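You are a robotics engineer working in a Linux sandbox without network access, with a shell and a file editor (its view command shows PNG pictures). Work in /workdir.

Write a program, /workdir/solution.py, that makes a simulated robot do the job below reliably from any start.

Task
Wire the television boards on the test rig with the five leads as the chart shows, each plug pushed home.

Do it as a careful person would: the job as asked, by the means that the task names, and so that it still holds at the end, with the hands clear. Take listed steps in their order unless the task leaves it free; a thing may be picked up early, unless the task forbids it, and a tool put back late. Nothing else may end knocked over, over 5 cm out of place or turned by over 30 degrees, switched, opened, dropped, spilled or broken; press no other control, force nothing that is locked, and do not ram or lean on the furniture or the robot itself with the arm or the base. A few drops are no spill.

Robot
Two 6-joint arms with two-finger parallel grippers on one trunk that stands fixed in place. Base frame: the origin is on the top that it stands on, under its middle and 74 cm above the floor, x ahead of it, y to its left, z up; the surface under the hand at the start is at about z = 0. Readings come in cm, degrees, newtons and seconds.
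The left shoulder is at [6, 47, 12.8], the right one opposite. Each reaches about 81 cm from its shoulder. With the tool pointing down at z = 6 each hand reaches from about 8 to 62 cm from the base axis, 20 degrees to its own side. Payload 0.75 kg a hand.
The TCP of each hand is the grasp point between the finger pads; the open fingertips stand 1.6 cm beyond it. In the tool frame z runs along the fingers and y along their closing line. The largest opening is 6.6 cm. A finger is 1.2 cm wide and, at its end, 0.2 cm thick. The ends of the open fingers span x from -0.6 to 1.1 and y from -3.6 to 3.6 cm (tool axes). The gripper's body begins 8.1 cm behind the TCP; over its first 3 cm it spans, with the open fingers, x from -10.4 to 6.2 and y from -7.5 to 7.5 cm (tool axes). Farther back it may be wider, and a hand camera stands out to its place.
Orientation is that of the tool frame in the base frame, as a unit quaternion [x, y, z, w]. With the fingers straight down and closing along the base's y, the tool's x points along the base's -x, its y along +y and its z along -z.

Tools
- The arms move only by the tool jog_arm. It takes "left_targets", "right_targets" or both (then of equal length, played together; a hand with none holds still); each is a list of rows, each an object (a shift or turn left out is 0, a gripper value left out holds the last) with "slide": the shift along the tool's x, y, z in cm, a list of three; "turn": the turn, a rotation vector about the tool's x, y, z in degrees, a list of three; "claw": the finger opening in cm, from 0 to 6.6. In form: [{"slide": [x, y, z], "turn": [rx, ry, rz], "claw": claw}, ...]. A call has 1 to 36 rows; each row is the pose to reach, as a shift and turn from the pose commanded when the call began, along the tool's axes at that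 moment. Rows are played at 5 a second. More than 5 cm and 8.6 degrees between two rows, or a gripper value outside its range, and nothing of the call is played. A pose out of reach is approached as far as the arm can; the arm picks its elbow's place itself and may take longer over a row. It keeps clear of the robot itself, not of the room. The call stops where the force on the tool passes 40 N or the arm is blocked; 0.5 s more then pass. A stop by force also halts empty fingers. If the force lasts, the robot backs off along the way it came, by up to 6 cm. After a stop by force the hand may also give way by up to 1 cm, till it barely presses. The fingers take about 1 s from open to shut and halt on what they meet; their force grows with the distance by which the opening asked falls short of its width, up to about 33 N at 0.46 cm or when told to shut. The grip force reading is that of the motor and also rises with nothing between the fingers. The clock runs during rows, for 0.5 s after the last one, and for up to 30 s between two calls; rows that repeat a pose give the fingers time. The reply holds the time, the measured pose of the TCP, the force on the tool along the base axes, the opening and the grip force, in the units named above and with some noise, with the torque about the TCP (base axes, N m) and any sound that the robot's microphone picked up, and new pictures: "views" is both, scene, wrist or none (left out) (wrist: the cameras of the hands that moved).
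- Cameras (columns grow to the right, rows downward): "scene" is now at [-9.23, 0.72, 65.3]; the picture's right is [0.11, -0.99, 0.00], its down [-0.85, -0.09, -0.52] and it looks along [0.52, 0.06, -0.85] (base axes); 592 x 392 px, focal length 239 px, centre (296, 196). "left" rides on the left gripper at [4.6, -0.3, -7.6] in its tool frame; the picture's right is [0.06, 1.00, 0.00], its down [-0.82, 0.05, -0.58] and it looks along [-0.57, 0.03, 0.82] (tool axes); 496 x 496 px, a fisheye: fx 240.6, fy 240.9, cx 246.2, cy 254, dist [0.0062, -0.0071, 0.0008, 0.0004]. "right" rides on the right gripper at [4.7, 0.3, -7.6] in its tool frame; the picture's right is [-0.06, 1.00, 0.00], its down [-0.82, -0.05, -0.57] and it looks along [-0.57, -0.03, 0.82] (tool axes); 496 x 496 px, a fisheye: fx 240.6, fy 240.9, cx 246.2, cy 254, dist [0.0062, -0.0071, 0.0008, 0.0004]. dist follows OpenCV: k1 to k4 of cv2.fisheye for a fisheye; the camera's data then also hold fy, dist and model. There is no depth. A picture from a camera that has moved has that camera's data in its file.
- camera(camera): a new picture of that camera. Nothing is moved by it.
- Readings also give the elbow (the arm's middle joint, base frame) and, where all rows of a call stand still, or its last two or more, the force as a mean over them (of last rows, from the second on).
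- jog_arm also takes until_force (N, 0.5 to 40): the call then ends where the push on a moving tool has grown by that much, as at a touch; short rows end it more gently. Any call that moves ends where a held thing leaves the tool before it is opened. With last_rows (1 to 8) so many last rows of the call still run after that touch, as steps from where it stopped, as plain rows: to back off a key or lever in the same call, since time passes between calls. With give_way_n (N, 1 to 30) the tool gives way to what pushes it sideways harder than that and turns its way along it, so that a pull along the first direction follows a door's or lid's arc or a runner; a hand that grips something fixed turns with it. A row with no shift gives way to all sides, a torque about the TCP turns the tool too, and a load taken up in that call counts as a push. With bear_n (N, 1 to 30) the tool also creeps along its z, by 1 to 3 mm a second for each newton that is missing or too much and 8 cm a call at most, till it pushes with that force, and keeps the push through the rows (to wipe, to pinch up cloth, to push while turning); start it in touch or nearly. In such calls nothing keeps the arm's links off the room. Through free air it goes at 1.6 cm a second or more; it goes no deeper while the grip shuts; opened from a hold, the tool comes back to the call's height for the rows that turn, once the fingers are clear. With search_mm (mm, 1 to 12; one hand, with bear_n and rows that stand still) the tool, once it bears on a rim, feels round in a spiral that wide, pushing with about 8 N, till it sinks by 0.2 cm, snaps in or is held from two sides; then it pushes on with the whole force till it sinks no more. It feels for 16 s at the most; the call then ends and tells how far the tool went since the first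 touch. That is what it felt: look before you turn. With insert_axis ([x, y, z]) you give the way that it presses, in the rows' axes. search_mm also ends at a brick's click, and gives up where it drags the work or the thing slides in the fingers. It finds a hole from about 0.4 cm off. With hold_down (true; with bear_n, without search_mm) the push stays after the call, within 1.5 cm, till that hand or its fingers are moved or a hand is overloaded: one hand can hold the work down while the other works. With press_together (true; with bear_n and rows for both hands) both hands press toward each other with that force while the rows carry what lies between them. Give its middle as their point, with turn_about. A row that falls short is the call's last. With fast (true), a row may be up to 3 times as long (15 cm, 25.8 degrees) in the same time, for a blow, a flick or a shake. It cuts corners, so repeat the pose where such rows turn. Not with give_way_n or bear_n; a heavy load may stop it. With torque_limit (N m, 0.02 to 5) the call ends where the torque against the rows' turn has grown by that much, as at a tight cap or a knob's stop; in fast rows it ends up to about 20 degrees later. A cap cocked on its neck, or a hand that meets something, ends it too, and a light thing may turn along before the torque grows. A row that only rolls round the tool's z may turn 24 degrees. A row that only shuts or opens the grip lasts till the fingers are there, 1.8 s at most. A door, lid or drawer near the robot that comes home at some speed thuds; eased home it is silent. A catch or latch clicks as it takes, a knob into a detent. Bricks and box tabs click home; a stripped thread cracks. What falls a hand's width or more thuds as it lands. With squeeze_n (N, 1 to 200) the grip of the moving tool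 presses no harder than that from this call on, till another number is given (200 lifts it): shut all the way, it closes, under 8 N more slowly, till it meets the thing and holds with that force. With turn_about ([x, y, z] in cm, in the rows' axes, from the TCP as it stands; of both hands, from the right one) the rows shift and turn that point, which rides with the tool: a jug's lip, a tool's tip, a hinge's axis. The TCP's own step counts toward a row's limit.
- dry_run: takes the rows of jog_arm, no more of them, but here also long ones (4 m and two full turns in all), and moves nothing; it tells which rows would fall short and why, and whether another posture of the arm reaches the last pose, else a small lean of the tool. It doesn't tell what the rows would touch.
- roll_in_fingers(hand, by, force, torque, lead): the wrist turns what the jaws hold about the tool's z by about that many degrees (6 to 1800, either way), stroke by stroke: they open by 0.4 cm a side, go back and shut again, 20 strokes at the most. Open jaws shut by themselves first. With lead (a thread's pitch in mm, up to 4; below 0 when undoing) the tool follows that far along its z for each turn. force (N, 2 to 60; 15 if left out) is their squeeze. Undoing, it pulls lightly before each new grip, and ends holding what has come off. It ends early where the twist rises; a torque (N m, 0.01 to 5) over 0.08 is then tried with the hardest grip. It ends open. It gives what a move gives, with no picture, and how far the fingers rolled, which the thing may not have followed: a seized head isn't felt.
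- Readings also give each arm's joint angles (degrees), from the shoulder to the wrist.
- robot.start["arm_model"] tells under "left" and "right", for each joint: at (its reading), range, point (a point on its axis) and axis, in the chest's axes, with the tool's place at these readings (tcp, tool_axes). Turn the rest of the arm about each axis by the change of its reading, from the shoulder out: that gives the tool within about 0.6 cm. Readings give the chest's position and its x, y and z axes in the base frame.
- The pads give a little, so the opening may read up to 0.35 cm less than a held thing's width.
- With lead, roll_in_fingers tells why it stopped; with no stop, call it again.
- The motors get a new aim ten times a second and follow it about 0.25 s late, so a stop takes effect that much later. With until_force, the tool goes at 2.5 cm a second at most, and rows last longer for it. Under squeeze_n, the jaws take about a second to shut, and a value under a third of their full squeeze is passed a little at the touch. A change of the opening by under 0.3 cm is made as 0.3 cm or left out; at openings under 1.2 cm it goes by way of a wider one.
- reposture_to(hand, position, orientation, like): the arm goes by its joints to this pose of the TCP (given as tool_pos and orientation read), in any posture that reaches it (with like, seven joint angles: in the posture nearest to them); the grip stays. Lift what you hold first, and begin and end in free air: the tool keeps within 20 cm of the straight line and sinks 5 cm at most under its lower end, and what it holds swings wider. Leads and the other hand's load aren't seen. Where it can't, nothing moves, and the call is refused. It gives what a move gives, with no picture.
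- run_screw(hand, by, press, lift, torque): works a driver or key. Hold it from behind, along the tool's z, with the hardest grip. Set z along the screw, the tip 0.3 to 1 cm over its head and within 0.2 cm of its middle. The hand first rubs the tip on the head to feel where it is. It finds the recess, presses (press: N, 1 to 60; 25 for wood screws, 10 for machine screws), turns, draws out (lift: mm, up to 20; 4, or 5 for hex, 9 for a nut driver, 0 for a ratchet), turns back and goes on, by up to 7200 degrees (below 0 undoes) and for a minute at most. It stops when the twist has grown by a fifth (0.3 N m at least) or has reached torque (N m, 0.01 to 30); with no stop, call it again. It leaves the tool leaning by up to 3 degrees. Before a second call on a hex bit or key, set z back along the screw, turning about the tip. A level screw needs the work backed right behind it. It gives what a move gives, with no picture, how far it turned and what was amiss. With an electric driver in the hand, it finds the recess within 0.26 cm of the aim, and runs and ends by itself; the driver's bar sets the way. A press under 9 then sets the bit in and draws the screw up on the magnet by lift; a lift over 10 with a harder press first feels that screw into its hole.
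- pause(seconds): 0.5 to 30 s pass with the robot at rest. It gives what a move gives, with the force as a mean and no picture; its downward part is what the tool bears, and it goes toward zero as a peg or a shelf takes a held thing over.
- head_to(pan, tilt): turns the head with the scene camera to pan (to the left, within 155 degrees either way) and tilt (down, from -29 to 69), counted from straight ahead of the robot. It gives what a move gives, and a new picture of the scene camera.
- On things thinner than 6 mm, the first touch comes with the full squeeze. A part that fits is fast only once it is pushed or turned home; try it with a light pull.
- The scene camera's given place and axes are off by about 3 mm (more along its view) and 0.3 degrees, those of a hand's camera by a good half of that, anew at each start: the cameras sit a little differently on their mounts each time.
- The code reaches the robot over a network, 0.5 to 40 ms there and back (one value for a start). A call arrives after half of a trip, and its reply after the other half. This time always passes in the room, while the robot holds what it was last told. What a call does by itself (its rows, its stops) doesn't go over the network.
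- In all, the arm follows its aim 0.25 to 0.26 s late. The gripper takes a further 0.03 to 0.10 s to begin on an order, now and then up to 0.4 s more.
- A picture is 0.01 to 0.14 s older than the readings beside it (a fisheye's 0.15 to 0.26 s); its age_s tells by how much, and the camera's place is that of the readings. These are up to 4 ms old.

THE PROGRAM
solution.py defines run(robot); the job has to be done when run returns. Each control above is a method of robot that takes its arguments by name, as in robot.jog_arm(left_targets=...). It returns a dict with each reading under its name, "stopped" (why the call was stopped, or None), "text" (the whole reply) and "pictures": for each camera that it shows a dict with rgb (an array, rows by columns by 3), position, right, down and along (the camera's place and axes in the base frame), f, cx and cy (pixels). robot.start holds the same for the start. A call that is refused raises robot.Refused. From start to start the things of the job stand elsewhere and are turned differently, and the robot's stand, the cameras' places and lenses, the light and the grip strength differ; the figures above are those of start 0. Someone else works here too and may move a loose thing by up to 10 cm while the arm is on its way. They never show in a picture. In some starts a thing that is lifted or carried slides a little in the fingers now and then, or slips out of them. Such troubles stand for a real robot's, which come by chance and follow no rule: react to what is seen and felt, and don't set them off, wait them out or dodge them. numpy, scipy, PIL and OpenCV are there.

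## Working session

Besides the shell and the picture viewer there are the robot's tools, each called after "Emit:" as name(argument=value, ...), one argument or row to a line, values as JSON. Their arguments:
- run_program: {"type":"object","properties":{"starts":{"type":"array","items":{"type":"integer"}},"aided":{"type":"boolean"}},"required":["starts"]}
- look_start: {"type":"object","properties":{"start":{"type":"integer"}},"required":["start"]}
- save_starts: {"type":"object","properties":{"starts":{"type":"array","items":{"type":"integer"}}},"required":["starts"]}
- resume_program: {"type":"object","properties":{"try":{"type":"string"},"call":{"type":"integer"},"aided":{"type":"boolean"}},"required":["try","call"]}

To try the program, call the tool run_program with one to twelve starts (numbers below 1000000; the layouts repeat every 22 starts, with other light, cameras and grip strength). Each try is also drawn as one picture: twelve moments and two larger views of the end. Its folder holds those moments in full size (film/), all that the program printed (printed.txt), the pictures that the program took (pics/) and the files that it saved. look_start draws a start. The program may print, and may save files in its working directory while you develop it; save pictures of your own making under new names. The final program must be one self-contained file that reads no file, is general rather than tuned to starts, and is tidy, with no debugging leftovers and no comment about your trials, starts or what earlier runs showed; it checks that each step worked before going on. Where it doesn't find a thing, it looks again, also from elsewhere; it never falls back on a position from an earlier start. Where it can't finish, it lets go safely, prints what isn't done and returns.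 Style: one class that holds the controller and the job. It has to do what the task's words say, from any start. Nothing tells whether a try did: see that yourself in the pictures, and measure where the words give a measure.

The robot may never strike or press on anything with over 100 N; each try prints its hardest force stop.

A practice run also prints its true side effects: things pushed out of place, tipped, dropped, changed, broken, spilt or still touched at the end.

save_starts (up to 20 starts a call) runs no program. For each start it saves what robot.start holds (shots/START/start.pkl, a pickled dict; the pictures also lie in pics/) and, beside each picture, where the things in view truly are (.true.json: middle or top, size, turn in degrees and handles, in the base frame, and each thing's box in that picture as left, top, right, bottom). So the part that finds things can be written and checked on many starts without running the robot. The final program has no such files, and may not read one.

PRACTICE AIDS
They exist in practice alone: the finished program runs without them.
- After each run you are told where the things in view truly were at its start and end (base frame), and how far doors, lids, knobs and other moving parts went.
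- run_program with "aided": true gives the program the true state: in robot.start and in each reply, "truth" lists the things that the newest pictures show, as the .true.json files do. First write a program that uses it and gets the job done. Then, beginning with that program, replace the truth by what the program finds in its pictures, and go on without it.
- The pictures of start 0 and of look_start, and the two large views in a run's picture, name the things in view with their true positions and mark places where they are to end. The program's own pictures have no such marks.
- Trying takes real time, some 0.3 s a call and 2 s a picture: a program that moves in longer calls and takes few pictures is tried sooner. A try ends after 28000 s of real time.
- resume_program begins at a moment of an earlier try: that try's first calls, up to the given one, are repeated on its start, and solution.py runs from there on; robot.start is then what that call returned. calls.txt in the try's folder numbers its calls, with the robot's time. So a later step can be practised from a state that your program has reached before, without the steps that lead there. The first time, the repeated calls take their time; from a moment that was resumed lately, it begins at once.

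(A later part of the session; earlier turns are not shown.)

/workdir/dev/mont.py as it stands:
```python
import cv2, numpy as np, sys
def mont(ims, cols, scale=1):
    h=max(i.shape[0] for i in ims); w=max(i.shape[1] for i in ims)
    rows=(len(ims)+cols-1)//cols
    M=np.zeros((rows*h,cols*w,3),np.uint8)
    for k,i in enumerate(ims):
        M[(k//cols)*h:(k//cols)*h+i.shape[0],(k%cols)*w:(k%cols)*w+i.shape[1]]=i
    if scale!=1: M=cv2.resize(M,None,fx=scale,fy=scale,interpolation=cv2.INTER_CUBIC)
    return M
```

View /workdir/dev/v/a.png

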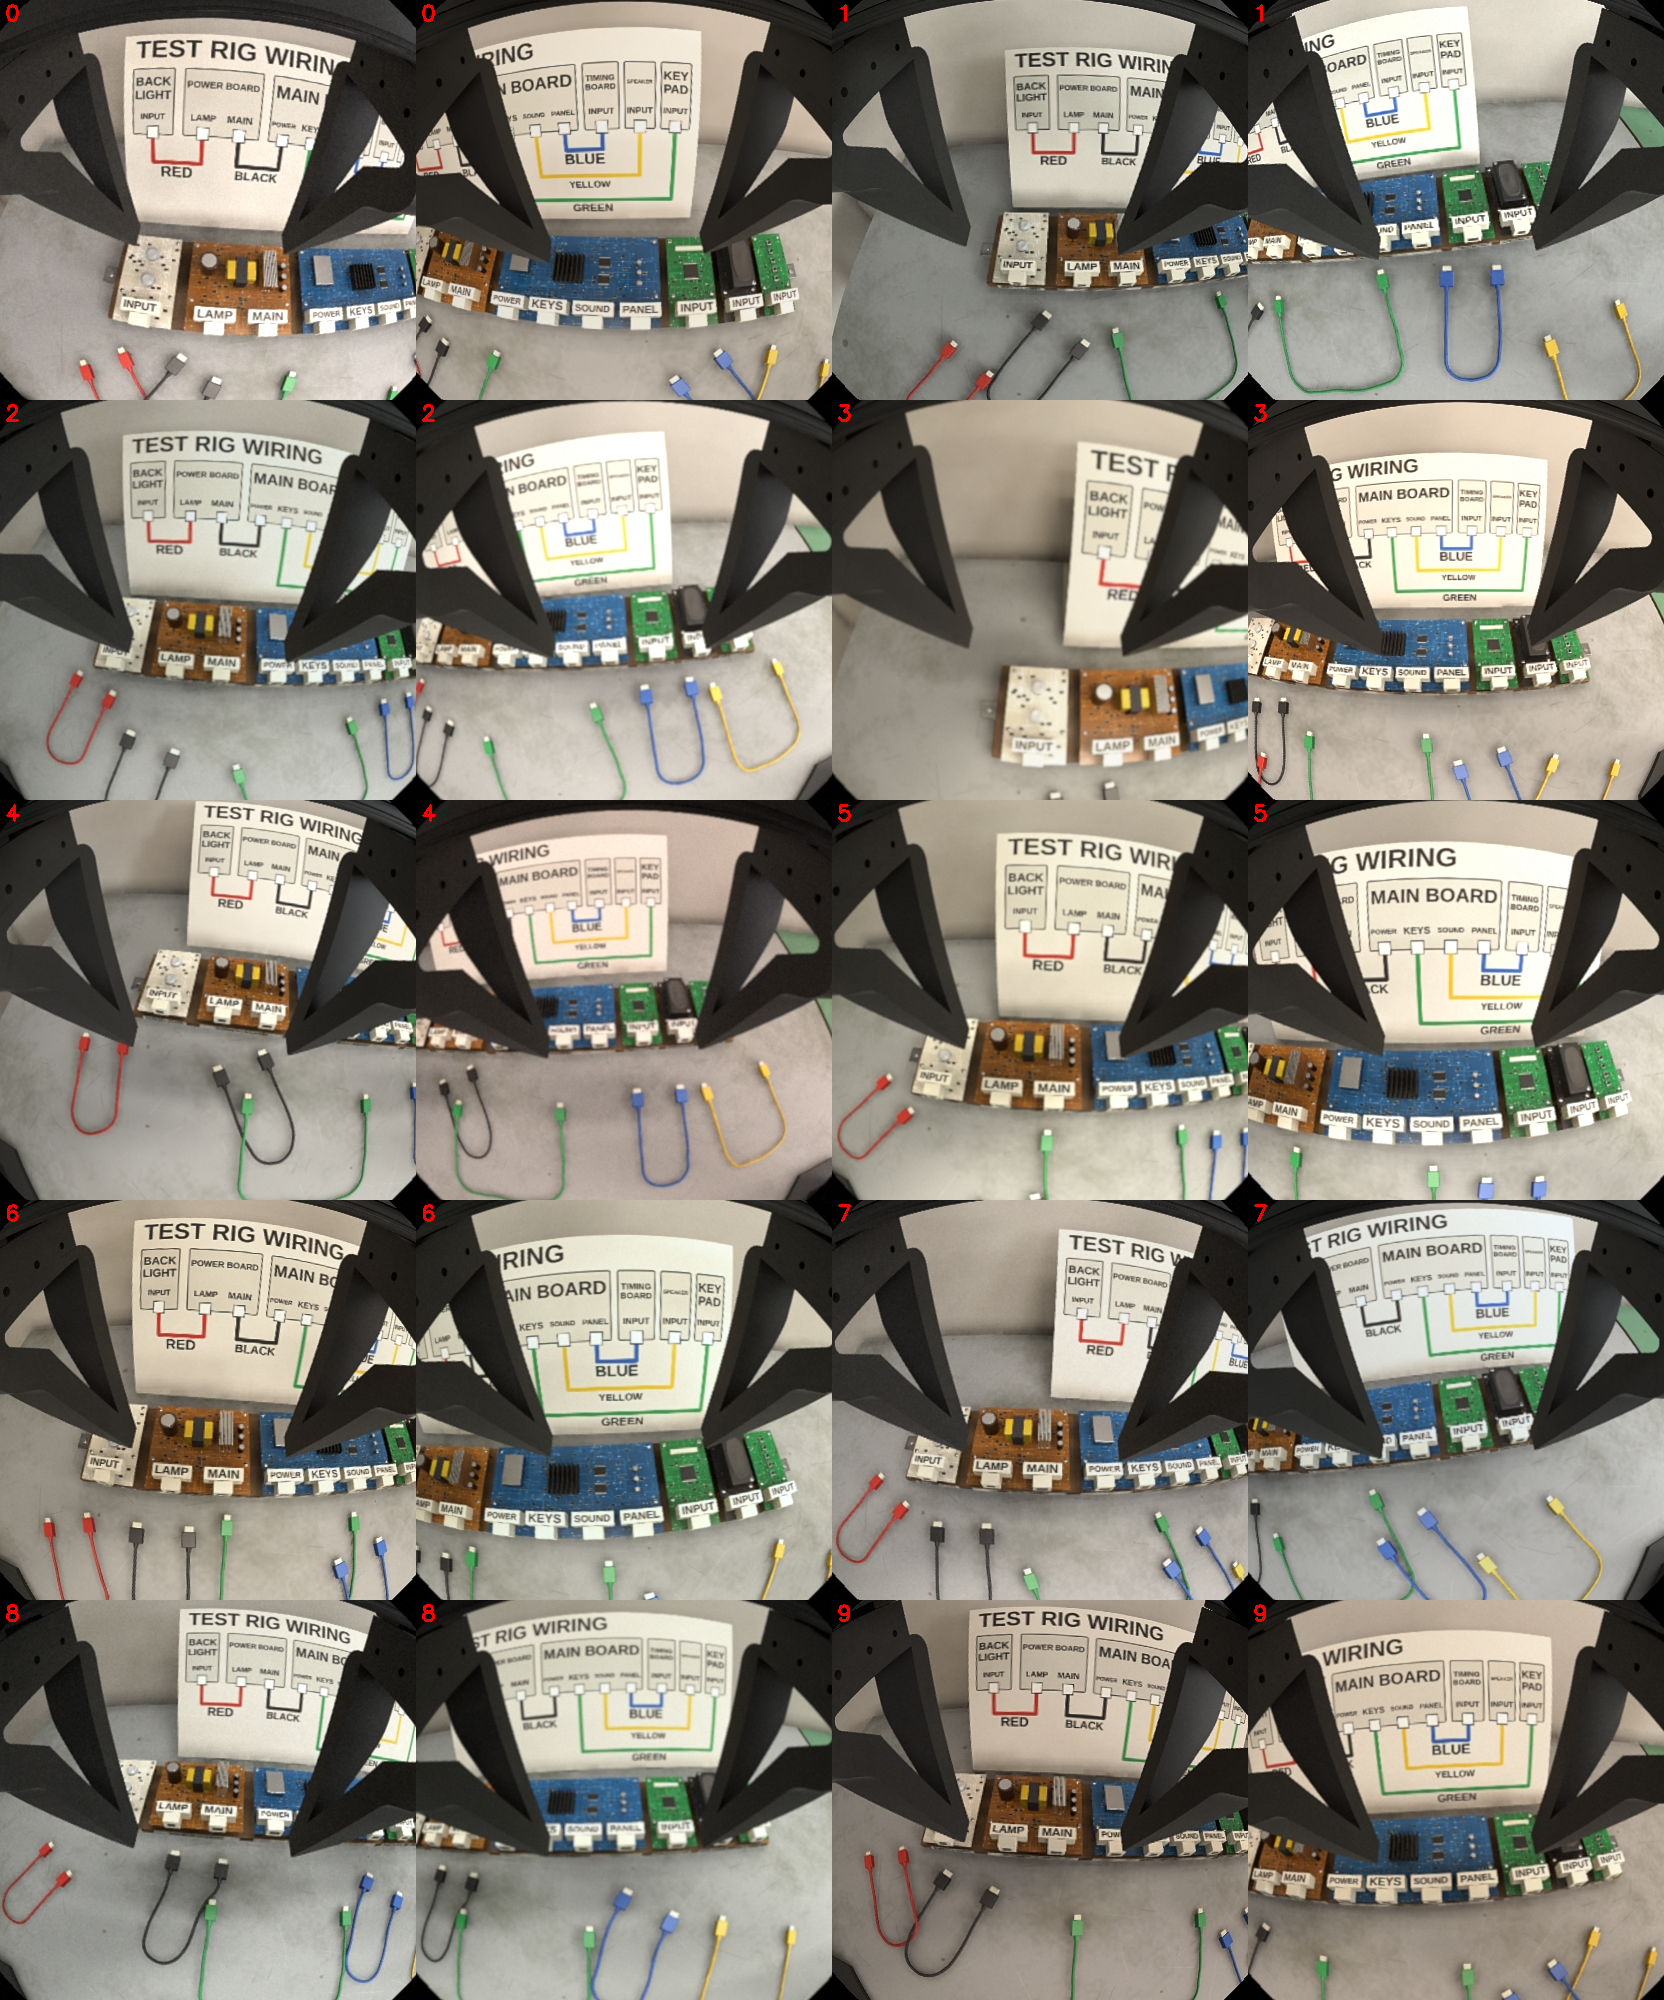

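View /workdir/dev/v/b.png

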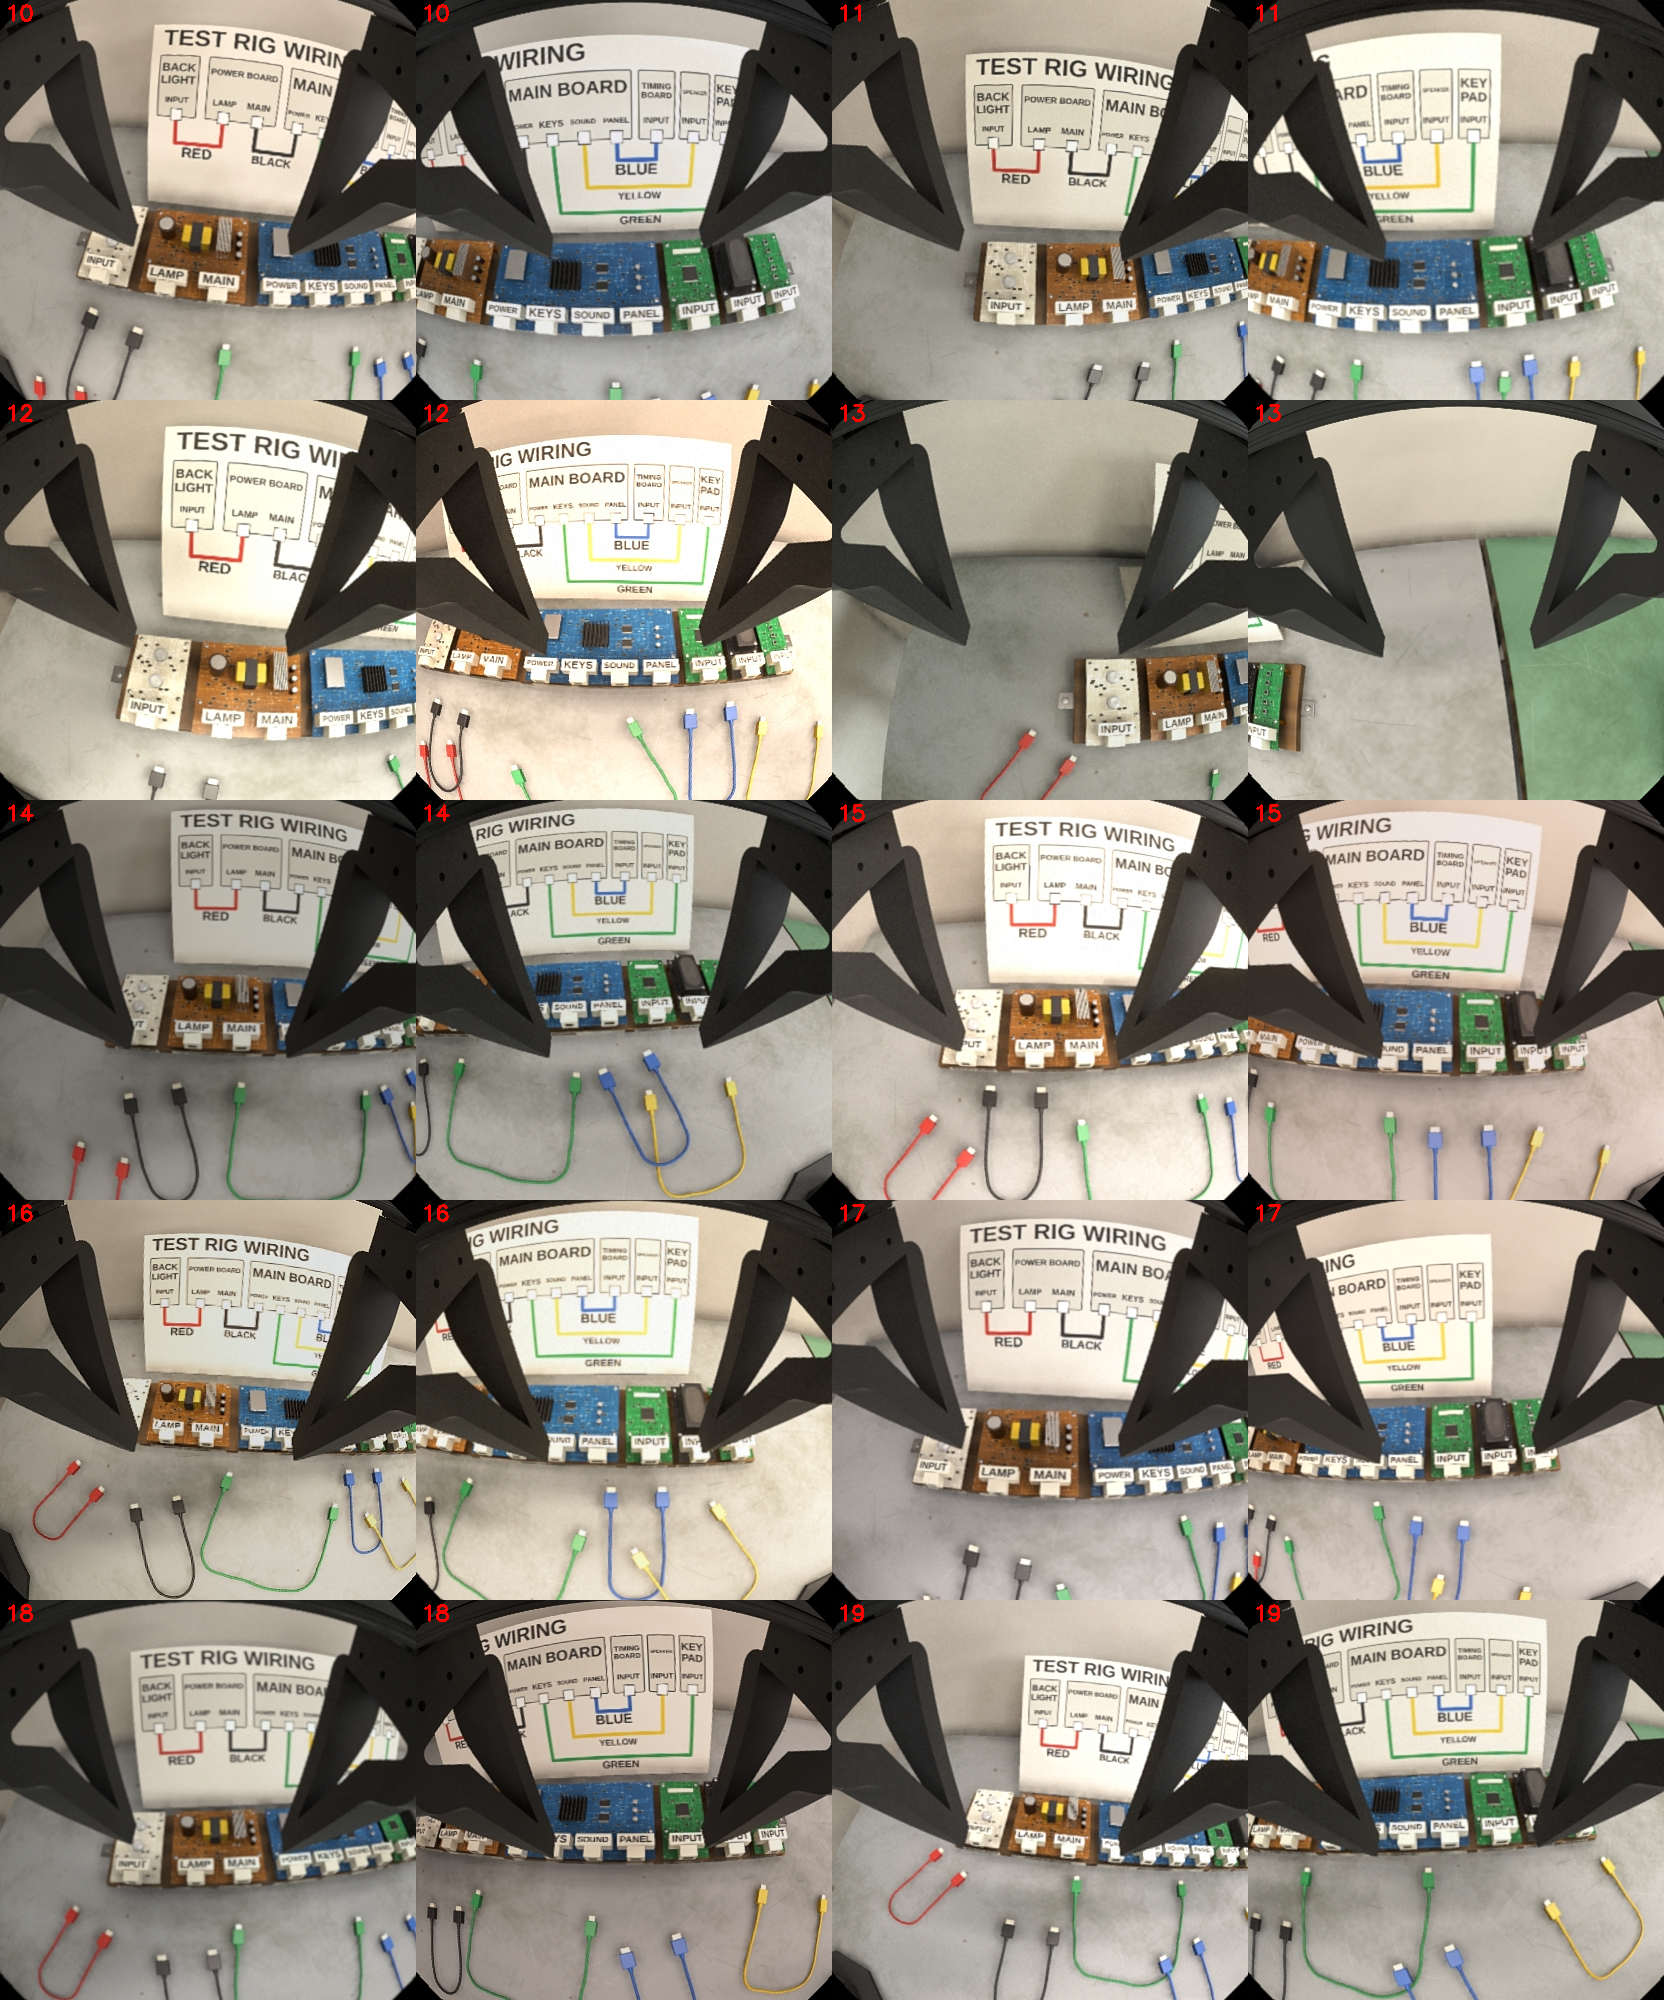

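```bash
cd /workdir; cat > dev/cam.py <<'EOF'
import numpy as np, cv2, json, pickle
class Cam:
    def __init__(s,p):
        s.p=np.array(p['position'],float); s.R=np.array([p['right'],p['down'],p['along']],float).T
        u,_,vt=np.linalg.svd(s.R); s.R=u@vt
        s.f=np.array([p['f'],p.get('fy',p['f'])]); s.c=np.array([p['cx'],p['cy']]); s.k=p.get('dist'); s.rgb=p.get('rgb')
        s.fish=p.get('model')=='fisheye'
    def proj_c(s,X):
        X=np.asarray(X,float)
        if not s.fish: return X[...,:2]/X[...,2:]*s.f+s.c
        r=np.hypot(X[...,0],X[...,1]); t=np.arctan2(r,X[...,2]); t2=t*t; k=s.k
        td=t*(1+t2*(k[0]+t2*(k[1]+t2*(k[2]+t2*k[3]))))
        return X[...,:2]*(td/np.maximum(r,1e-9))[...,None]*s.f+s.c
    def proj(s,X): return s.proj_c((np.asarray(X,float)-s.p)@s.R)
    def ray_c(s,uv):
        m=(np.asarray(uv,float)-s.c)/s.f
        if not s.fish:
            d=np.concatenate([m,np.ones(m.shape[:-1]+(1,))],-1); return d/np.linalg.norm(d,axis=-1,keepdims=True)
        td=np.linalg.norm(m,axis=-1); t=td.copy(); k=s.k
        for _ in range(6):
            t2=t*t; t=td/(1+t2*(k[0]+t2*(k[1]+t2*(k[2]+t2*k[3]))))
        return np.concatenate([m*(np.sin(t)/np.maximum(td,1e-9))[...,None],np.cos(t)[...,None]],-1)
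    def ray(s,uv): return s.ray_c(uv)@s.R.T
    def hit(s,uv,z):
        d=s.ray(uv); return s.p+d*((z-s.p[2])/d[...,2])[...,None]
def top(c,z,x0,x1,y0,y1,res):
    xs=np.arange(x1,x0,-res); ys=np.arange(y1,y0,-res)
    G=np.stack(np.broadcast_arrays(xs[:,None],ys[None,:],z),-1)
    uv=c.proj(G).astype(np.float32)
    return cv2.remap(c.rgb,uv[...,0],uv[...,1],cv2.INTER_CUBIC)
EOF
python3 - <<'EOF'
import sys; sys.path.insert(0,'dev')
from cam import *
from mont import mont
s=pickle.load(open('shots/0/start.pkl','rb'))
ims=[]
for c in ('scene','left','right'):
    C=Cam(s['pictures'][c])
    im=top(C,3.0,22,50,-40,40,0.05)[...,::-1].copy()
    for x in range(25,50,5):
        cv2.line(im,(0,int((50-x)/0.05)),(20,int((50-x)/0.05)),(0,0,255)); cv2.putText(im,str(x),(22,int((50-x)/0.05)),0,0.5,(0,0,255))
    for y in range(-35,40,5):
        cv2.line(im,(int((40-y)/0.05),0),(int((40-y)/0.05),560),(0,0,255)); cv2.putText(im,str(y),(int((40-y)/0.05),20),0,0.5,(0,0,255))
    ims.append(im)
cv2.imwrite('dev/v/a.png',mont(ims,1,0.8))
for s in range(20):
    p=pickle.load(open(f'shots/{s}/start.pkl','rb'))
    print(s,p['left_tool_pos'],p['right_tool_pos'],p['pictures']['scene']['position'],p['pictures']['scene']['f'],[(p['pictures'][c]['f'],p['pictures'][c]['cx'],p['pictures'][c]['cy']) for c in ('left','right')],p['arm_model']['left']['point'][1], p['chest position'])
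EOF
```

```text
0 [35.26, 22.42, 23.29] [34.67, -6.69, 23.14] [-9.23  0.72 65.3 ] 239.3 [(240.6, 246.2, 254.0), (240.6, 246.2, 254.0)] [6.0, 47.0, 0.0] [-0.01, -0.01, 12.81]
1 [36.83, 29.3, 26.08] [34.52, -7.35, 23.17] [-8.78  1.41 65.95] 274.7 [(240.6, 246.2, 254.0), (240.6, 246.2, 254.0)] [6.0, 47.0, 0.0] [0.01, -0.01, 12.81]
2 [33.54, 10.86, 26.08] [30.82, -17.22, 26.21] [-9.24 -0.48 65.28] 296.8 [(240.6, 246.2, 254.0), (240.6, 246.2, 254.0)] [6.0, 47.0, 0.0] [0.02, 0.02, 12.81]
3 [38.11, 28.62, 23.31] [27.53, -8.62, 27.26] [-9.15 -0.09 65.35] 283.0 [(240.6, 246.2, 254.0), (240.6, 246.2, 254.0)] [6.0, 47.0, 0.0] [0.02, -0.0, 12.81]
4 [31.75, 15.43, 23.33] [31.79, -15.26, 27.32] [-9.35 -0.77 65.19] 252.6 [(240.6, 246.2, 254.0), (240.6, 246.2, 254.0)] [6.0, 47.0, 0.0] [-0.01, 0.02, 12.79]
5 [31.16, 16.61, 23.29] [35.0, -4.89, 23.17] [-9.87 -0.45 64.68] 236.6 [(240.6, 246.2, 254.0), (240.6, 246.2, 254.0)] [6.0, 47.0, 0.0] [0.02, -0.0, 12.78]
6 [30.99, 16.86, 23.31] [34.76, -6.34, 23.12] [-8.88  0.17 65.65] 293.0 [(240.6, 246.2, 254.0), (240.6, 246.2, 254.0)] [6.0, 47.0, 0.0] [0.01, 0.02, 12.8]
7 [33.6, 10.6, 23.23] [30.94, -16.93, 23.34] [-9.06  1.11 65.54] 277.4 [(240.6, 246.2, 254.0), (240.6, 246.2, 254.0)] [6.0, 47.0, 0.0] [-0.0, -0.01, 12.8]
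8 [32.18, 14.45, 23.24] [34.55, -7.18, 23.17] [-8.32 -0.19 66.4 ] 238.9 [(240.6, 246.2, 254.0), (240.6, 246.2, 254.0)] [6.0, 47.0, 0.0] [0.01, 0.01, 12.8]
9 [31.37, 16.12, 23.3] [34.82, -5.82, 23.18] [-9.45  1.53 65.21] 232.7 [(240.6, 246.2, 254.0), (240.6, 246.2, 254.0)] [6.0, 47.0, 0.0] [0.01, 0.0, 12.81]
10 [31.11, 16.66, 23.28] [34.59, -6.91, 23.15] [-9.74  1.43 64.92] 260.9 [(240.6, 246.2, 254.0), (240.6, 246.2, 254.0)] [6.0, 47.0, 0.0] [-0.0, -0.02, 12.8]
11 [33.28, 25.27, 27.36] [34.38, -7.92, 23.2] [-9.55  0.53 64.95] 305.0 [(240.6, 246.2, 254.0), (240.6, 246.2, 254.0)] [6.0, 47.0, 0.0] [0.0, 0.01, 12.81]
12 [35.48, 21.96, 23.35] [28.56, -4.3, 25.66] [-9.65  0.64 64.88] 247.3 [(240.6, 246.2, 254.0), (240.6, 246.2, 254.0)] [6.0, 47.0, 0.0] [-0.01, -0.02, 12.82]
13 [37.35, 41.36, 26.4] [39.57, -47.01, 20.35] [-10.33   1.31  64.39] 235.2 [(240.6, 246.2, 254.0), (240.6, 246.2, 254.0)] [6.0, 47.0, 0.0] [0.0, -0.01, 12.81]
14 [34.51, 7.32, 23.17] [30.6, -17.52, 23.34] [-9.05 -0.25 65.46] 305.4 [(240.6, 246.2, 254.0), (240.6, 246.2, 254.0)] [6.0, 47.0, 0.0] [0.0, 0.01, 12.81]
15 [31.76, 15.28, 23.29] [32.6, -13.33, 23.3] [-9.160e+00 -5.000e-02  6.534e+01] 239.8 [(240.6, 246.2, 254.0), (240.6, 246.2, 254.0)] [6.0, 47.0, 0.0] [0.0, -0.01, 12.79]
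16 [27.49, 8.82, 28.52] [31.64, -15.62, 23.31] [-10.11   1.58  64.62] 234.8 [(240.6, 246.2, 254.0), (240.6, 246.2, 254.0)] [6.0, 47.0, 0.0] [0.01, -0.0, 12.81]
17 [35.06, 4.43, 23.11] [32.7, -26.02, 26.5] [-10.    -1.21  64.65] 227.7 [(240.6, 246.2, 254.0), (240.6, 246.2, 254.0)] [6.0, 47.0, 0.0] [0.0, -0.0, 12.81]
18 [32.02, 14.81, 25.45] [32.74, -13.14, 23.24] [-9.46 -0.64 65.06] 301.6 [(240.6, 246.2, 254.0), (240.6, 246.2, 254.0)] [6.0, 47.0, 0.0] [-0.01, 0.01, 12.8]
19 [30.77, 17.4, 28.83] [34.28, -8.36, 23.19] [-8.37 -0.4  66.32] 237.2 [(240.6, 246.2, 254.0), (240.6, 246.2, 254.0)] [6.0, 47.0, 0.0] [0.0, 0.01, 12.78]
```

View /workdir/dev/v/a.png

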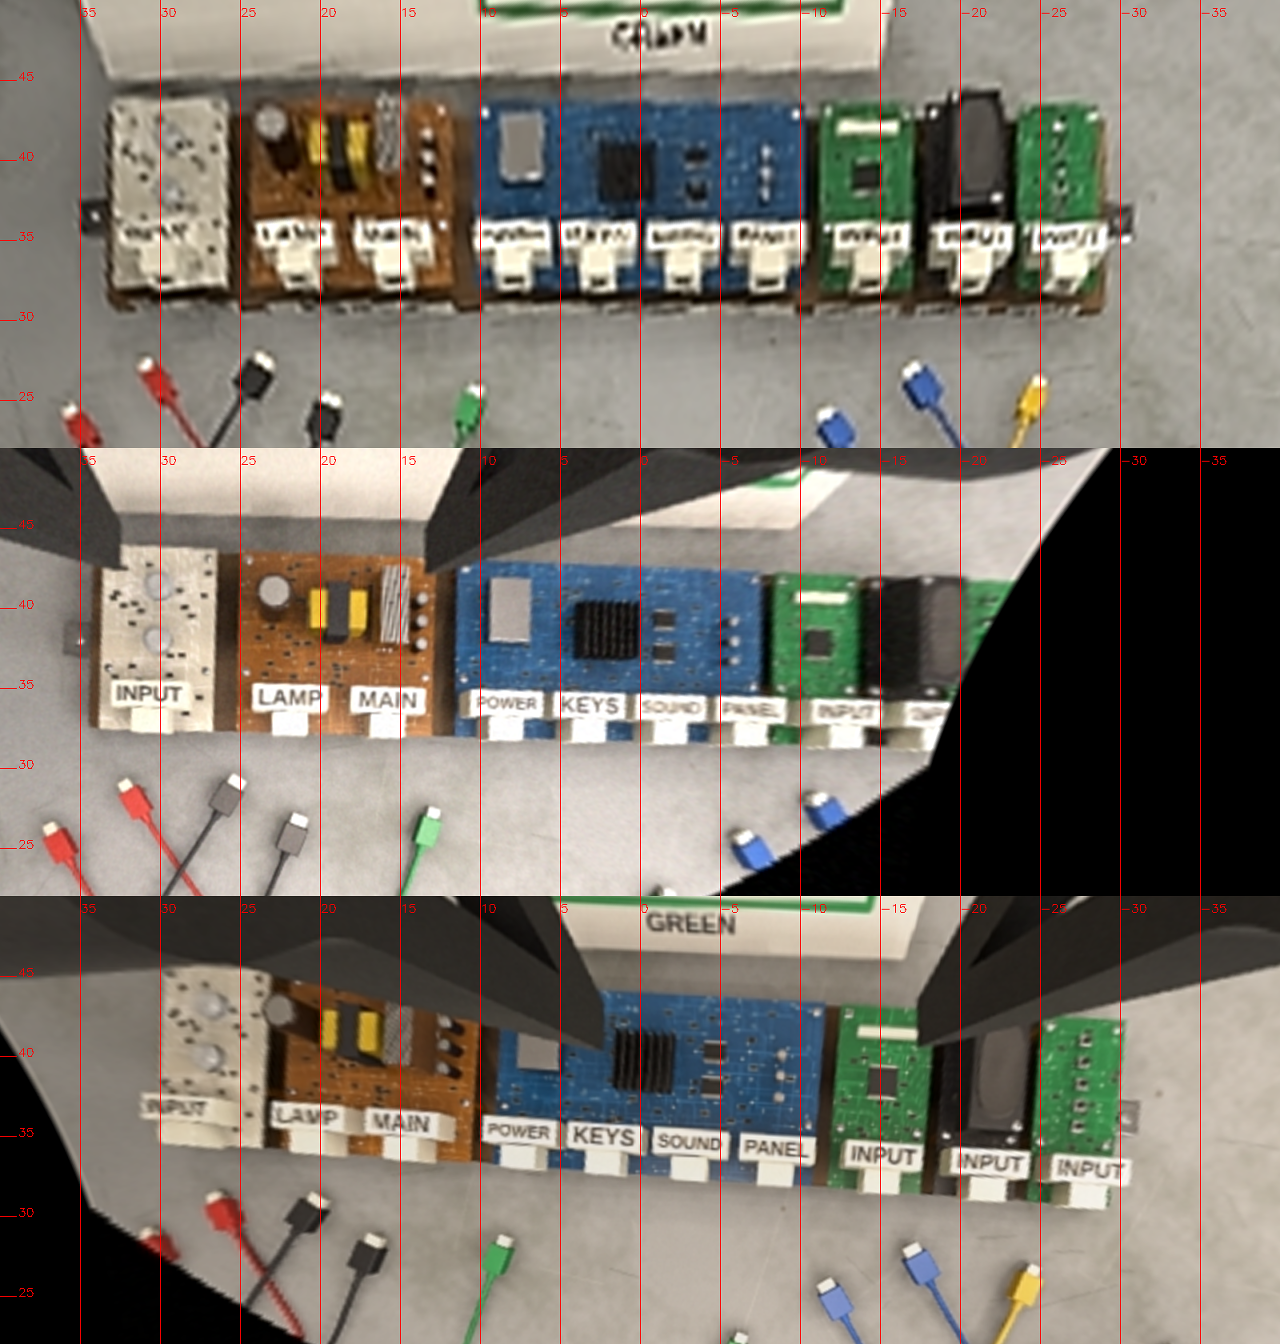

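```bash
cd /workdir; cat > dev/base_explore.py <<'EOF'
import numpy as np, pickle, time
from scipy.spatial.transform import Rotation as Rot
def tool_R(yaw=0,tilt=0):
    a=np.radians(tilt)
    R=np.array([[-np.cos(a),0,-np.sin(a)],[0,1,0],[np.sin(a),0,-np.cos(a)]]).T
    return Rot.from_euler('z',yaw,degrees=True).as_matrix()@R
class B:
    def __init__(s,robot):
        s.r=robot; s.last=robot.start; s.log=[]; s.cmd={h:s.pose(h) for h in ('left','right')}
    def pose(s,h):
        return np.array(s.last[h+'_tool_pos'],float),Rot.from_quat(s.last[h+'_orientation']).as_matrix()
    def note(s,tag,rep):
        s.log.append((tag,rep,{h:(c[0].copy(),c[1].copy()) for h,c in s.cmd.items()}))
        if 'left_tool_pos' in rep: s.last=rep
    def go(s,h,p,R,claw=None,step=3.0,hold=0,tag='',**kw):
        p=np.array(p,float); p0,R0=s.cmd[h]
        d=R0.T@(p-p0); w=Rot.from_matrix(R0.T@R).as_rotvec(degrees=True)
        n=int(max(1,np.ceil(np.linalg.norm(d)/step),np.ceil(np.linalg.norm(w)/7)))
        rows=[dict(slide=list(d*min(k,n)/n),turn=list(w*min(k,n)/n)) for k in range(1,n+1+hold)]
        if claw is not None:
            for r in rows: r['claw']=claw
        rep=s.r.jog_arm(**{h+'_targets':rows},**kw)
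        s.cmd[h]=(p,R); s.note(tag,rep)
        q,Q=s.pose(h)
        print(tag,h,'t',rep['time'],'cmd',p.round(2),'err',(q-p).round(2),Rot.from_matrix(Q@R.T).as_rotvec(degrees=True).round(2),'F',rep[h+'_force'],'w',rep[h+'_width'],rep[h+'_grasp_force'],rep['stopped'])
        return rep
    def save(s):
        pickle.dump(s.log,open('log.pkl','wb'))
EOF
cat dev/base_explore.py > solution.py; cat >> solution.py <<'EOF'
def run(robot):
    b=B(robot)
    try:
        r=b.go('left',[24,24,14],tool_R(),hold=2,views='wrist',tag='a'); print(r['text']); print(r.keys())
        b.go('right',[24,-20,14],tool_R(),hold=2,views='both',tag='b')
        for h,ys in (('left',[29.5,18.5,5]),('right',[-26.5,-17,-5])):
            for y in ys:
                b.go(h,[28,y,6],tool_R(0,0),hold=2,views='wrist',tag='v0')
                b.go(h,[29,y,4.5],tool_R(0,20),hold=2,views='wrist',tag='v20')
                b.go(h,[29,y,5.5],tool_R(0,38),hold=2,views='wrist',tag='v38')
            b.go(h,[24,ys[1],14],tool_R(),hold=2,tag='back')
        b.go('left',[25,20,6],tool_R(-20,0),claw=3.0,hold=3,views='wrist',tag='plug')
        b.go('left',[25,20,4],tool_R(-20,25),claw=3.0,hold=3,views='wrist',tag='plug')
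        b.go('left',[25,20,8],tool_R(-20,25),claw=1.4,hold=3,views='both',tag='plug')
        r=robot.camera(camera='left'); print(r['text'],r.keys())
        r=robot.dry_run(left_targets=[dict(slide=[0,-50,0])]); print(r)
    finally:
        b.save()
EOF
```

```text
(no output)
```

Emit:
run_program(
  starts=[0],
  aided=true,
)

```text
start 0: the program ran to its end; ended at 44 s after 27 calls; force stops 0; side effects: none; picture: runs/003_start0/film.png
truly, at the start (base frame, cm): red lead middle [18.8, 29.3, 0.3]; red plug middle [24.3, 36.0, 0.5], turned -60.0 degrees; red plug middle [27.3, 31.1, 0.5], turned -58.0 degrees; black lead middle [19.0, 26.0, 0.5]; black plug middle [27.7, 24.6, 0.5], turned -120.0 degrees; black plug middle [25.0, 20.1, 0.5], turned -111.0 degrees; blue lead middle [18.8, -20.1, 0.4]; blue plug middle [24.4, -12.9, 0.5], turned -56.0 degrees; blue plug middle [27.3, -18.5, 0.5], turned -56.0 degrees; yellow lead middle [15.5, -27.6, 0.4]; yellow plug middle [26.4, -25.9, 0.5], turned -111.0 degrees; yellow plug middle [21.5, -35.9, 0.5], turned -110.0 degrees; green lead middle [13.5, 5.2, 0.2]; green plug middle [25.7, 10.7, 0.5], turned -108.0 degrees; green plug middle [20.1, -6.5, 0.5], turned -108.0 degrees; wiring chart middle [55.4, 9.3, 11.5], turned -89.0 degrees
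truly, at the end (base frame, cm): red lead middle [18.8, 29.3, 0.3]; red plug middle [24.3, 36.0, 0.5], turned -60.0 degrees; red plug middle [27.3, 31.1, 0.5], turned -58.0 degrees; black lead middle [19.0, 26.0, 0.5]; black plug middle [27.7, 24.6, 0.5], turned -120.0 degrees; black plug middle [25.0, 20.1, 0.5], turned -111.0 degrees; blue lead middle [18.8, -20.1, 0.4]; blue plug middle [24.4, -12.9, 0.5], turned -56.0 degrees; blue plug middle [27.3, -18.5, 0.5], turned -56.0 degrees; yellow lead middle [15.5, -27.6, 0.4]; yellow plug middle [26.4, -25.9, 0.5], turned -111.0 degrees; yellow plug middle [21.5, -35.9, 0.5], turned -110.0 degrees; green lead middle [13.5, 5.2, 0.2]; green plug middle [25.7, 10.7, 0.5], turned -108.0 degrees; green plug middle [20.1, -6.5, 0.5], turned -108.0 degrees; wiring chart middle [55.4, 9.3, 11.5], turned -89.0 degrees
cm and 0.0 degrees; no clear posture reaches the last pose from here)', 'left hand would fall short': 'row 1 (row 1: joint 2 at its end (1 is at the shoulder); short by 13.0 cm and 0.0 degrees; no clear posture reaches the last pose from here)', 'truth': [{'name': 'red lead', 'centre': [18.8, 29.3, 0.3], 'corners': [[25.7, 30.1, 0.5], [22.7, 35.1, 0.5], [13.8, 28.9, 0.2], [17.1, 25.1, 0.2]], 'top_z': 0.5}, {'name': 'red plug', 'centre': [24.3, 36.0, 0.5], 'size': [1.4, 1.0, 2.7], 'yaw': -60.0, 'tilt': 90, 'foot_top_z': [0.0, 1.0]}, {'name': 'red plug', 'centre': [27.3, 31.1, 0.5], 'size': [1.4, 1.0, 2.7], 'yaw': -58.0, 'tilt': 90, 'foot_top_z': [0.0, 1.0]}, {'name': 'black lead', 'centre': [19.0, 26.0, 0.5], 'corners': [[26.1, 25.5, 0.6], [16.3, 30.1, 0.7], [14.1, 26.6, 0.6], [23.3, 20.8, 0.5]], 'top_z': 0.7}, {'name': 'black plug', 'centre': [27.7, 24.6, 0.5], 'size': [1.7, 1.0, 2.7], 'yaw': -120.0, 'tilt': 87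, 'foot_top_z': [0.0, 1.1]}, {'name': 'black plug', 'centre': [25.0, 20.1, 0.5], 'size': [1.7, 1.0, 2.7], 'yaw': -111.0, 'tilt': 90, 'foot_top_z': [0.0, 1.0]}, {'name': 'blue lead', 'centre': [18.8, -20.1, 0.4], 'corners': [[25.7, -19.6, 0.5], [22.8, -13.9, 0.5], [13.9, -20.3, 0.6], [16.2, -24.3, 0.4]], 'top_z': 0.6}, {'name': 'blue plug', 'centre': [24.4, -12.9, 0.5], 'size': [1.7, 1.0, 2.7], 'yaw': -56.0, 'tilt': 90, 'foot_top_z': [0.0, 1.0]}, {'name': 'blue plug', 'centre': [27.3, -18.5, 0.5], 'size': [1.7, 1.0, 2.7], 'yaw': -56.0, 'tilt': 90, 'foot_top_z': [0.0, 1.0]}, {'name': 'yellow lead', 'centre': [15.5, -27.6, 0.4], 'corners': [[24.6, -25.2, 0.7], [14.1, -21.9, 0.2], [10.4, -30.8, 0.2], [19.7, -35.2, 0.5]], 'top_z': 0.7}, {'name': 'yellow plug', 'centre': [26.4, -25.9, 0.5], 'size': [1.4, 1.0, 2.7], 'yaw': -111.0, 'tilt': 86, 'foot_top_z': [0.0, 1.1]}, {'name': 'yellow plug', 'centre': [21.5, -35.9, 0.5], 'size': [1.4, 1.0, 2.7], 'yaw': -110.0, 'tilt': 90, 'foot_top_z': [0.0, 1.0]}, {'name': 'green lead', 'centre': [13.5, 5.2, 0.2], 'corners': [[23.9, 11.2, 0.5], [13.3, 13.6, 0.2], [8.5, -1.5, 0.2], [18.4, -5.9, 0.5]], 'top_z': 0.5}, {'name': 'green plug', 'centre': [25.7, 10.7, 0.5], 'size': [1.4, 1.0, 2.7], 'yaw': -108.0, 'tilt': 90, 'foot_top_z': [0.0, 1.0]}, {'name': 'green plug', 'centre': [20.1, -6.5, 0.5], 'size': [1.4, 1.0, 2.7], 'yaw': -108.0, 'tilt': 90, 'foot_top_z': [0.0, 1.0]}, {'name': 'wiring chart', 'centre': [55.4, 9.3, 11.5], 'size': [50.0, 16.3, 23.1], 'yaw': -89.0, 'tilt': 0, 'foot_top_z': [0.0, 23.1]}], 'pictures': {}}
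```

```bash
cd /workdir; ls runs/003_start0 runs/003_start0/pics | head -30; cut -c1-260 runs/003_start0/printed.txt; head -5 runs/003_start0/calls.txt
```

```text
runs/003_start0:
calls.txt
film
film.png
log.pkl
pics
printed.txt
solution.py

runs/003_start0/pics:
000_left.json
000_left.png
000_right.json
000_right.png
000_scene.json
000_scene.png
001_left.json
001_left.png
002_right.json
002_right.png
002_scene.json
002_scene.png
003_left.json
003_left.png
004_left.json
004_left.png
005_left.json
005_left.png
006_left.json
006_left.png
a left t 1.9 cmd [24. 24. 14.] err [ 0.14 -0.07 -0.01] [0.34 0.   0.11] F [2.1, -2.9, 0.4] w 6.6 0.1 None
time: 1.9
left_tool_pos: [24.14, 23.93, 13.99]
left_orientation: [-0.001, 1.0, 0.003, 0.0]
left_force: [2.1, -2.9, 0.4]
left_mean force: [2.29, -2.15, 0.25]
left_wrist_torque: [0.05, 0.09, 0.01]
left_width: 6.6
left_grasp_force: 0.1
left_joint angles: [51.9, -9.4, 0.0, 117.7, -0.1, 72.0, 52.0]
left_elbow: [6.6, 46.2, 43.4]
right_tool_pos: [34.68, -6.68, 23.14]
right_orientation: [-0.002, 1.0, -0.007, -0.004]
right_force: [-0.7, -0.2, 0.3]
right_mean force: [-0.63, -0.74, -0.61]
right_wrist_torque: [-0.03, 0.05, 0.03]
right_width: 6.6
right_grasp_force: 0.1
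right_joint angles: [54.6, 31.8, 0.0, 42.8, 0.0, 106.4, 54.3]
right_elbow: [18.09, -29.99, 35.21]
left joints allow a turn about the tool's z of: [220.0, -120.0]
chest position: [-0.01, -0.01, 12.81]
chest axes: [[1.0, 0.0, 0.0], [0.0, 1.0, 0.0], [0.0, 0.0, 1.0]]
head pan, tilt: [6.1, 58.7]
dict_keys(['stopped', 'text', 'time', 'left_tool_pos', 'left_orientation', 'left_force', 'left_mean force', 'left_wrist_torque', 'left_width', 'left_grasp_force', 'left_joint angles', 'left_elbow', 'right_tool_pos', 'right_orientation', 'right_force', 'right_m
b right t 4.3 cmd [ 24. -20.  14.] err [ 0.1   0.07 -0.16] [-0.34  0.23  0.11] F [2.2, 3.3, 0.1] w 6.6 0.1 None
v0 left t 6.0 cmd [28.  29.5  6. ] err [ 0.09 -0.27  0.45] [-0.34 -0.69  0.  ] F [1.0, -0.7, 1.1] w 6.6 0.1 None
v20 left t 7.5 cmd [29.  29.5  4.5] err [ 0.09 -0.05 -0.01] [0.3  0.19 0.29] F [3.1, -2.1, 0.0] w 6.6 0.2 None
v38 left t 9.1 cmd [29.  29.5  5.5] err [ 0.13 -0.21  0.13] [-0.33 -0.17  0.25] F [1.7, -1.9, -0.1] w 6.6 0.1 None
v0 left t 11.2 cmd [28.  18.5  6. ] err [-0.14  0.07  0.05] [ 0.   -0.46 -0.23] F [-3.0, 2.5, -0.5] w 6.6 0.0 None
v20 left t 12.7 cmd [29.  18.5  4.5] err [ 0.16  0.15 -0.17] [ 0.41 -0.04  0.31] F [0.3, -2.0, -1.1] w 6.6 0.0 None
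v38 left t 14.3 cmd [29.  18.5  5.5] err [ 0.2 -0.1  0. ] [-0.15 -0.43  0.07] F [0.8, -1.6, -1.0] w 6.6 0.0 None
v0 left t 16.4 cmd [28.  5.  6.] err [-0.06  0.06 -0.08] [ 0.   -0.46 -0.23] F [-2.4, 3.2, -0.4] w 6.6 0.1 None
v20 left t 17.9 cmd [29.   5.   4.5] err [ 0.14  0.05 -0.81] [1.13 0.19 0.2 ] F [2.2, -5.1, -2.4] w 6.6 0.0 None
v38 left t 19.4 cmd [29.   5.   5.5] err [ 0.13  0.   -0.71] [ 0.87 -0.07  0.3 ] F [1.3, -3.6, -0.9] w 6.6 0.2 None
back left t 21.6 cmd [24.  18.5 14. ] err [ 0.01 -0.11 -0.19] [ 0.   -0.34  0.11] F [1.1, -3.4, -0.9] w 6.6 0.1 None
v0 right t 23.3 cmd [ 28.  -26.5   6. ] err [0.02 0.19 0.71] [ 0.69 -0.34  0.11] F [-0.2, -0.1, 2.1] w 6.6 0.1 None
v20 right t 24.8 cmd [ 29.  -26.5   4.5] err [ 0.02 -0.01  0.05] [ 0.29  0.08 -0.3 ] F [1.7, 2.4, -0.6] w 6.6 0.1 None
v38 right t 26.4 cmd [ 29.  -26.5   5.5] err [0.15 0.21 0.05] [ 0.8  -0.07 -0.21] F [1.4, 2.3, -0.9] w 6.6 0.0 None
v0 right t 28.5 cmd [ 28. -17.   6.] err [-0.26 -0.04  0.09] [ 0.46 -0.46  0.34] F [-1.3, -3.1, -1.0] w 6.6 0.1 None
v20 right t 30.0 cmd [ 29.  -17.    4.5] err [ 0.15 -0.05 -0.31] [-0.3   0.19 -0.29] F [2.4, 2.4, -0.7] w 6.6 0.1 None
v38 right t 31.5 cmd [ 29.  -17.    5.5] err [ 0.06  0.07 -0.17] [ 0.04  0.08 -0.11] F [1.7, 2.2, 0.0] w 6.6 0.0 None
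v0 right t 33.7 cmd [28. -5.  6.] err [-0.05  0.    0.17] [ 0.11 -0.57  0.23] F [-2.2, -2.7, 0.1] w 6.6 0.0 None
v20 right t 35.2 cmd [29.  -5.   4.5] err [ 0.1  -0.12 -0.7 ] [-0.9   0.3  -0.16] F [1.6, 4.7, -1.5] w 6.6 0.0 None
v38 right t 36.7 cmd [29.  -5.   5.5] err [ 0.06 -0.07 -0.65] [-0.5   0.19 -0.29] F [1.4, 2.9, -2.1] w 6.6 0.1 None
back right t 38.8 cmd [ 24. -17.  14.] err [ 0.06  0.16 -0.03] [0.23 0.   0.  ] F [1.3, 3.4, 0.1] w 6.6 0.2 None
plug left t 40.6 cmd [25. 20.  6.] err [ 0.07 -0.12  0.48] [-0.19 -0.43 -0.04] F [0.7, -1.0, 1.8] w 3.0 0.0 None
plug left t 42.5 cmd [25. 20.  4.] err [ 0.26  0.06 -0.09] [ 0.7  -0.21  0.23] F [0.8, -2.7, -0.7] w 3.0 0.0 None
plug left t 44.0 cmd [25. 20.  8.] err [ 0.01  0.24 -0.57] [ 0.83 -0.12  0.25] F [0.6, -0.2, -2.3] w 1.39 0.1 None
taken dict_keys(['stopped', 'text', 'taken', 'truth', 'pictures'])
{'stopped': None, 'text': 'left hand would fall short: row 1 (row 1: joint 2 at its end (1 is at the shoulder); short by 13.0 cm and 0.0 degrees; no clear posture reaches the last pose from here)', 'left hand would fall short': 'row 1 (row 1: joint 2 at its en
1 1.9 s jog_arm
2 4.3 s jog_arm
3 6.0 s jog_arm
4 7.5 s jog_arm
5 9.1 s jog_arm
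```

```bash
cd /workdir; python3 - <<'EOF'
import sys; sys.path.insert(0,'dev')
from mont import *
import pickle
L=pickle.load(open('runs/003_start0/log.pkl','rb'))
def im(k):
    p=L[k][1]['pictures']; c=[c for c in p if c!='scene'][0]
    return p[c]['rgb'][::-1,::-1,::-1].copy()
print([(k,l[0]) for k,l in enumerate(L)])
cv2.imwrite('dev/v/a.png',mont([im(k) for k in (5,6,7,18,19,20)],3,1.25))
cv2.imwrite('dev/v/b.png',mont([im(k)[130:400,100:400] for k in (22,23,24)],3,2))
EOF
```

```text
[(0, 'a'), (1, 'b'), (2, 'v0'), (3, 'v20'), (4, 'v38'), (5, 'v0'), (6, 'v20'), (7, 'v38'), (8, 'v0'), (9, 'v20'), (10, 'v38'), (11, 'back'), (12, 'v0'), (13, 'v20'), (14, 'v38'), (15, 'v0'), (16, 'v20'), (17, 'v38'), (18, 'v0'), (19, 'v20'), (20, 'v38'), (21, 'back'), (22, 'plug'), (23, 'plug'), (24, 'plug')]
```

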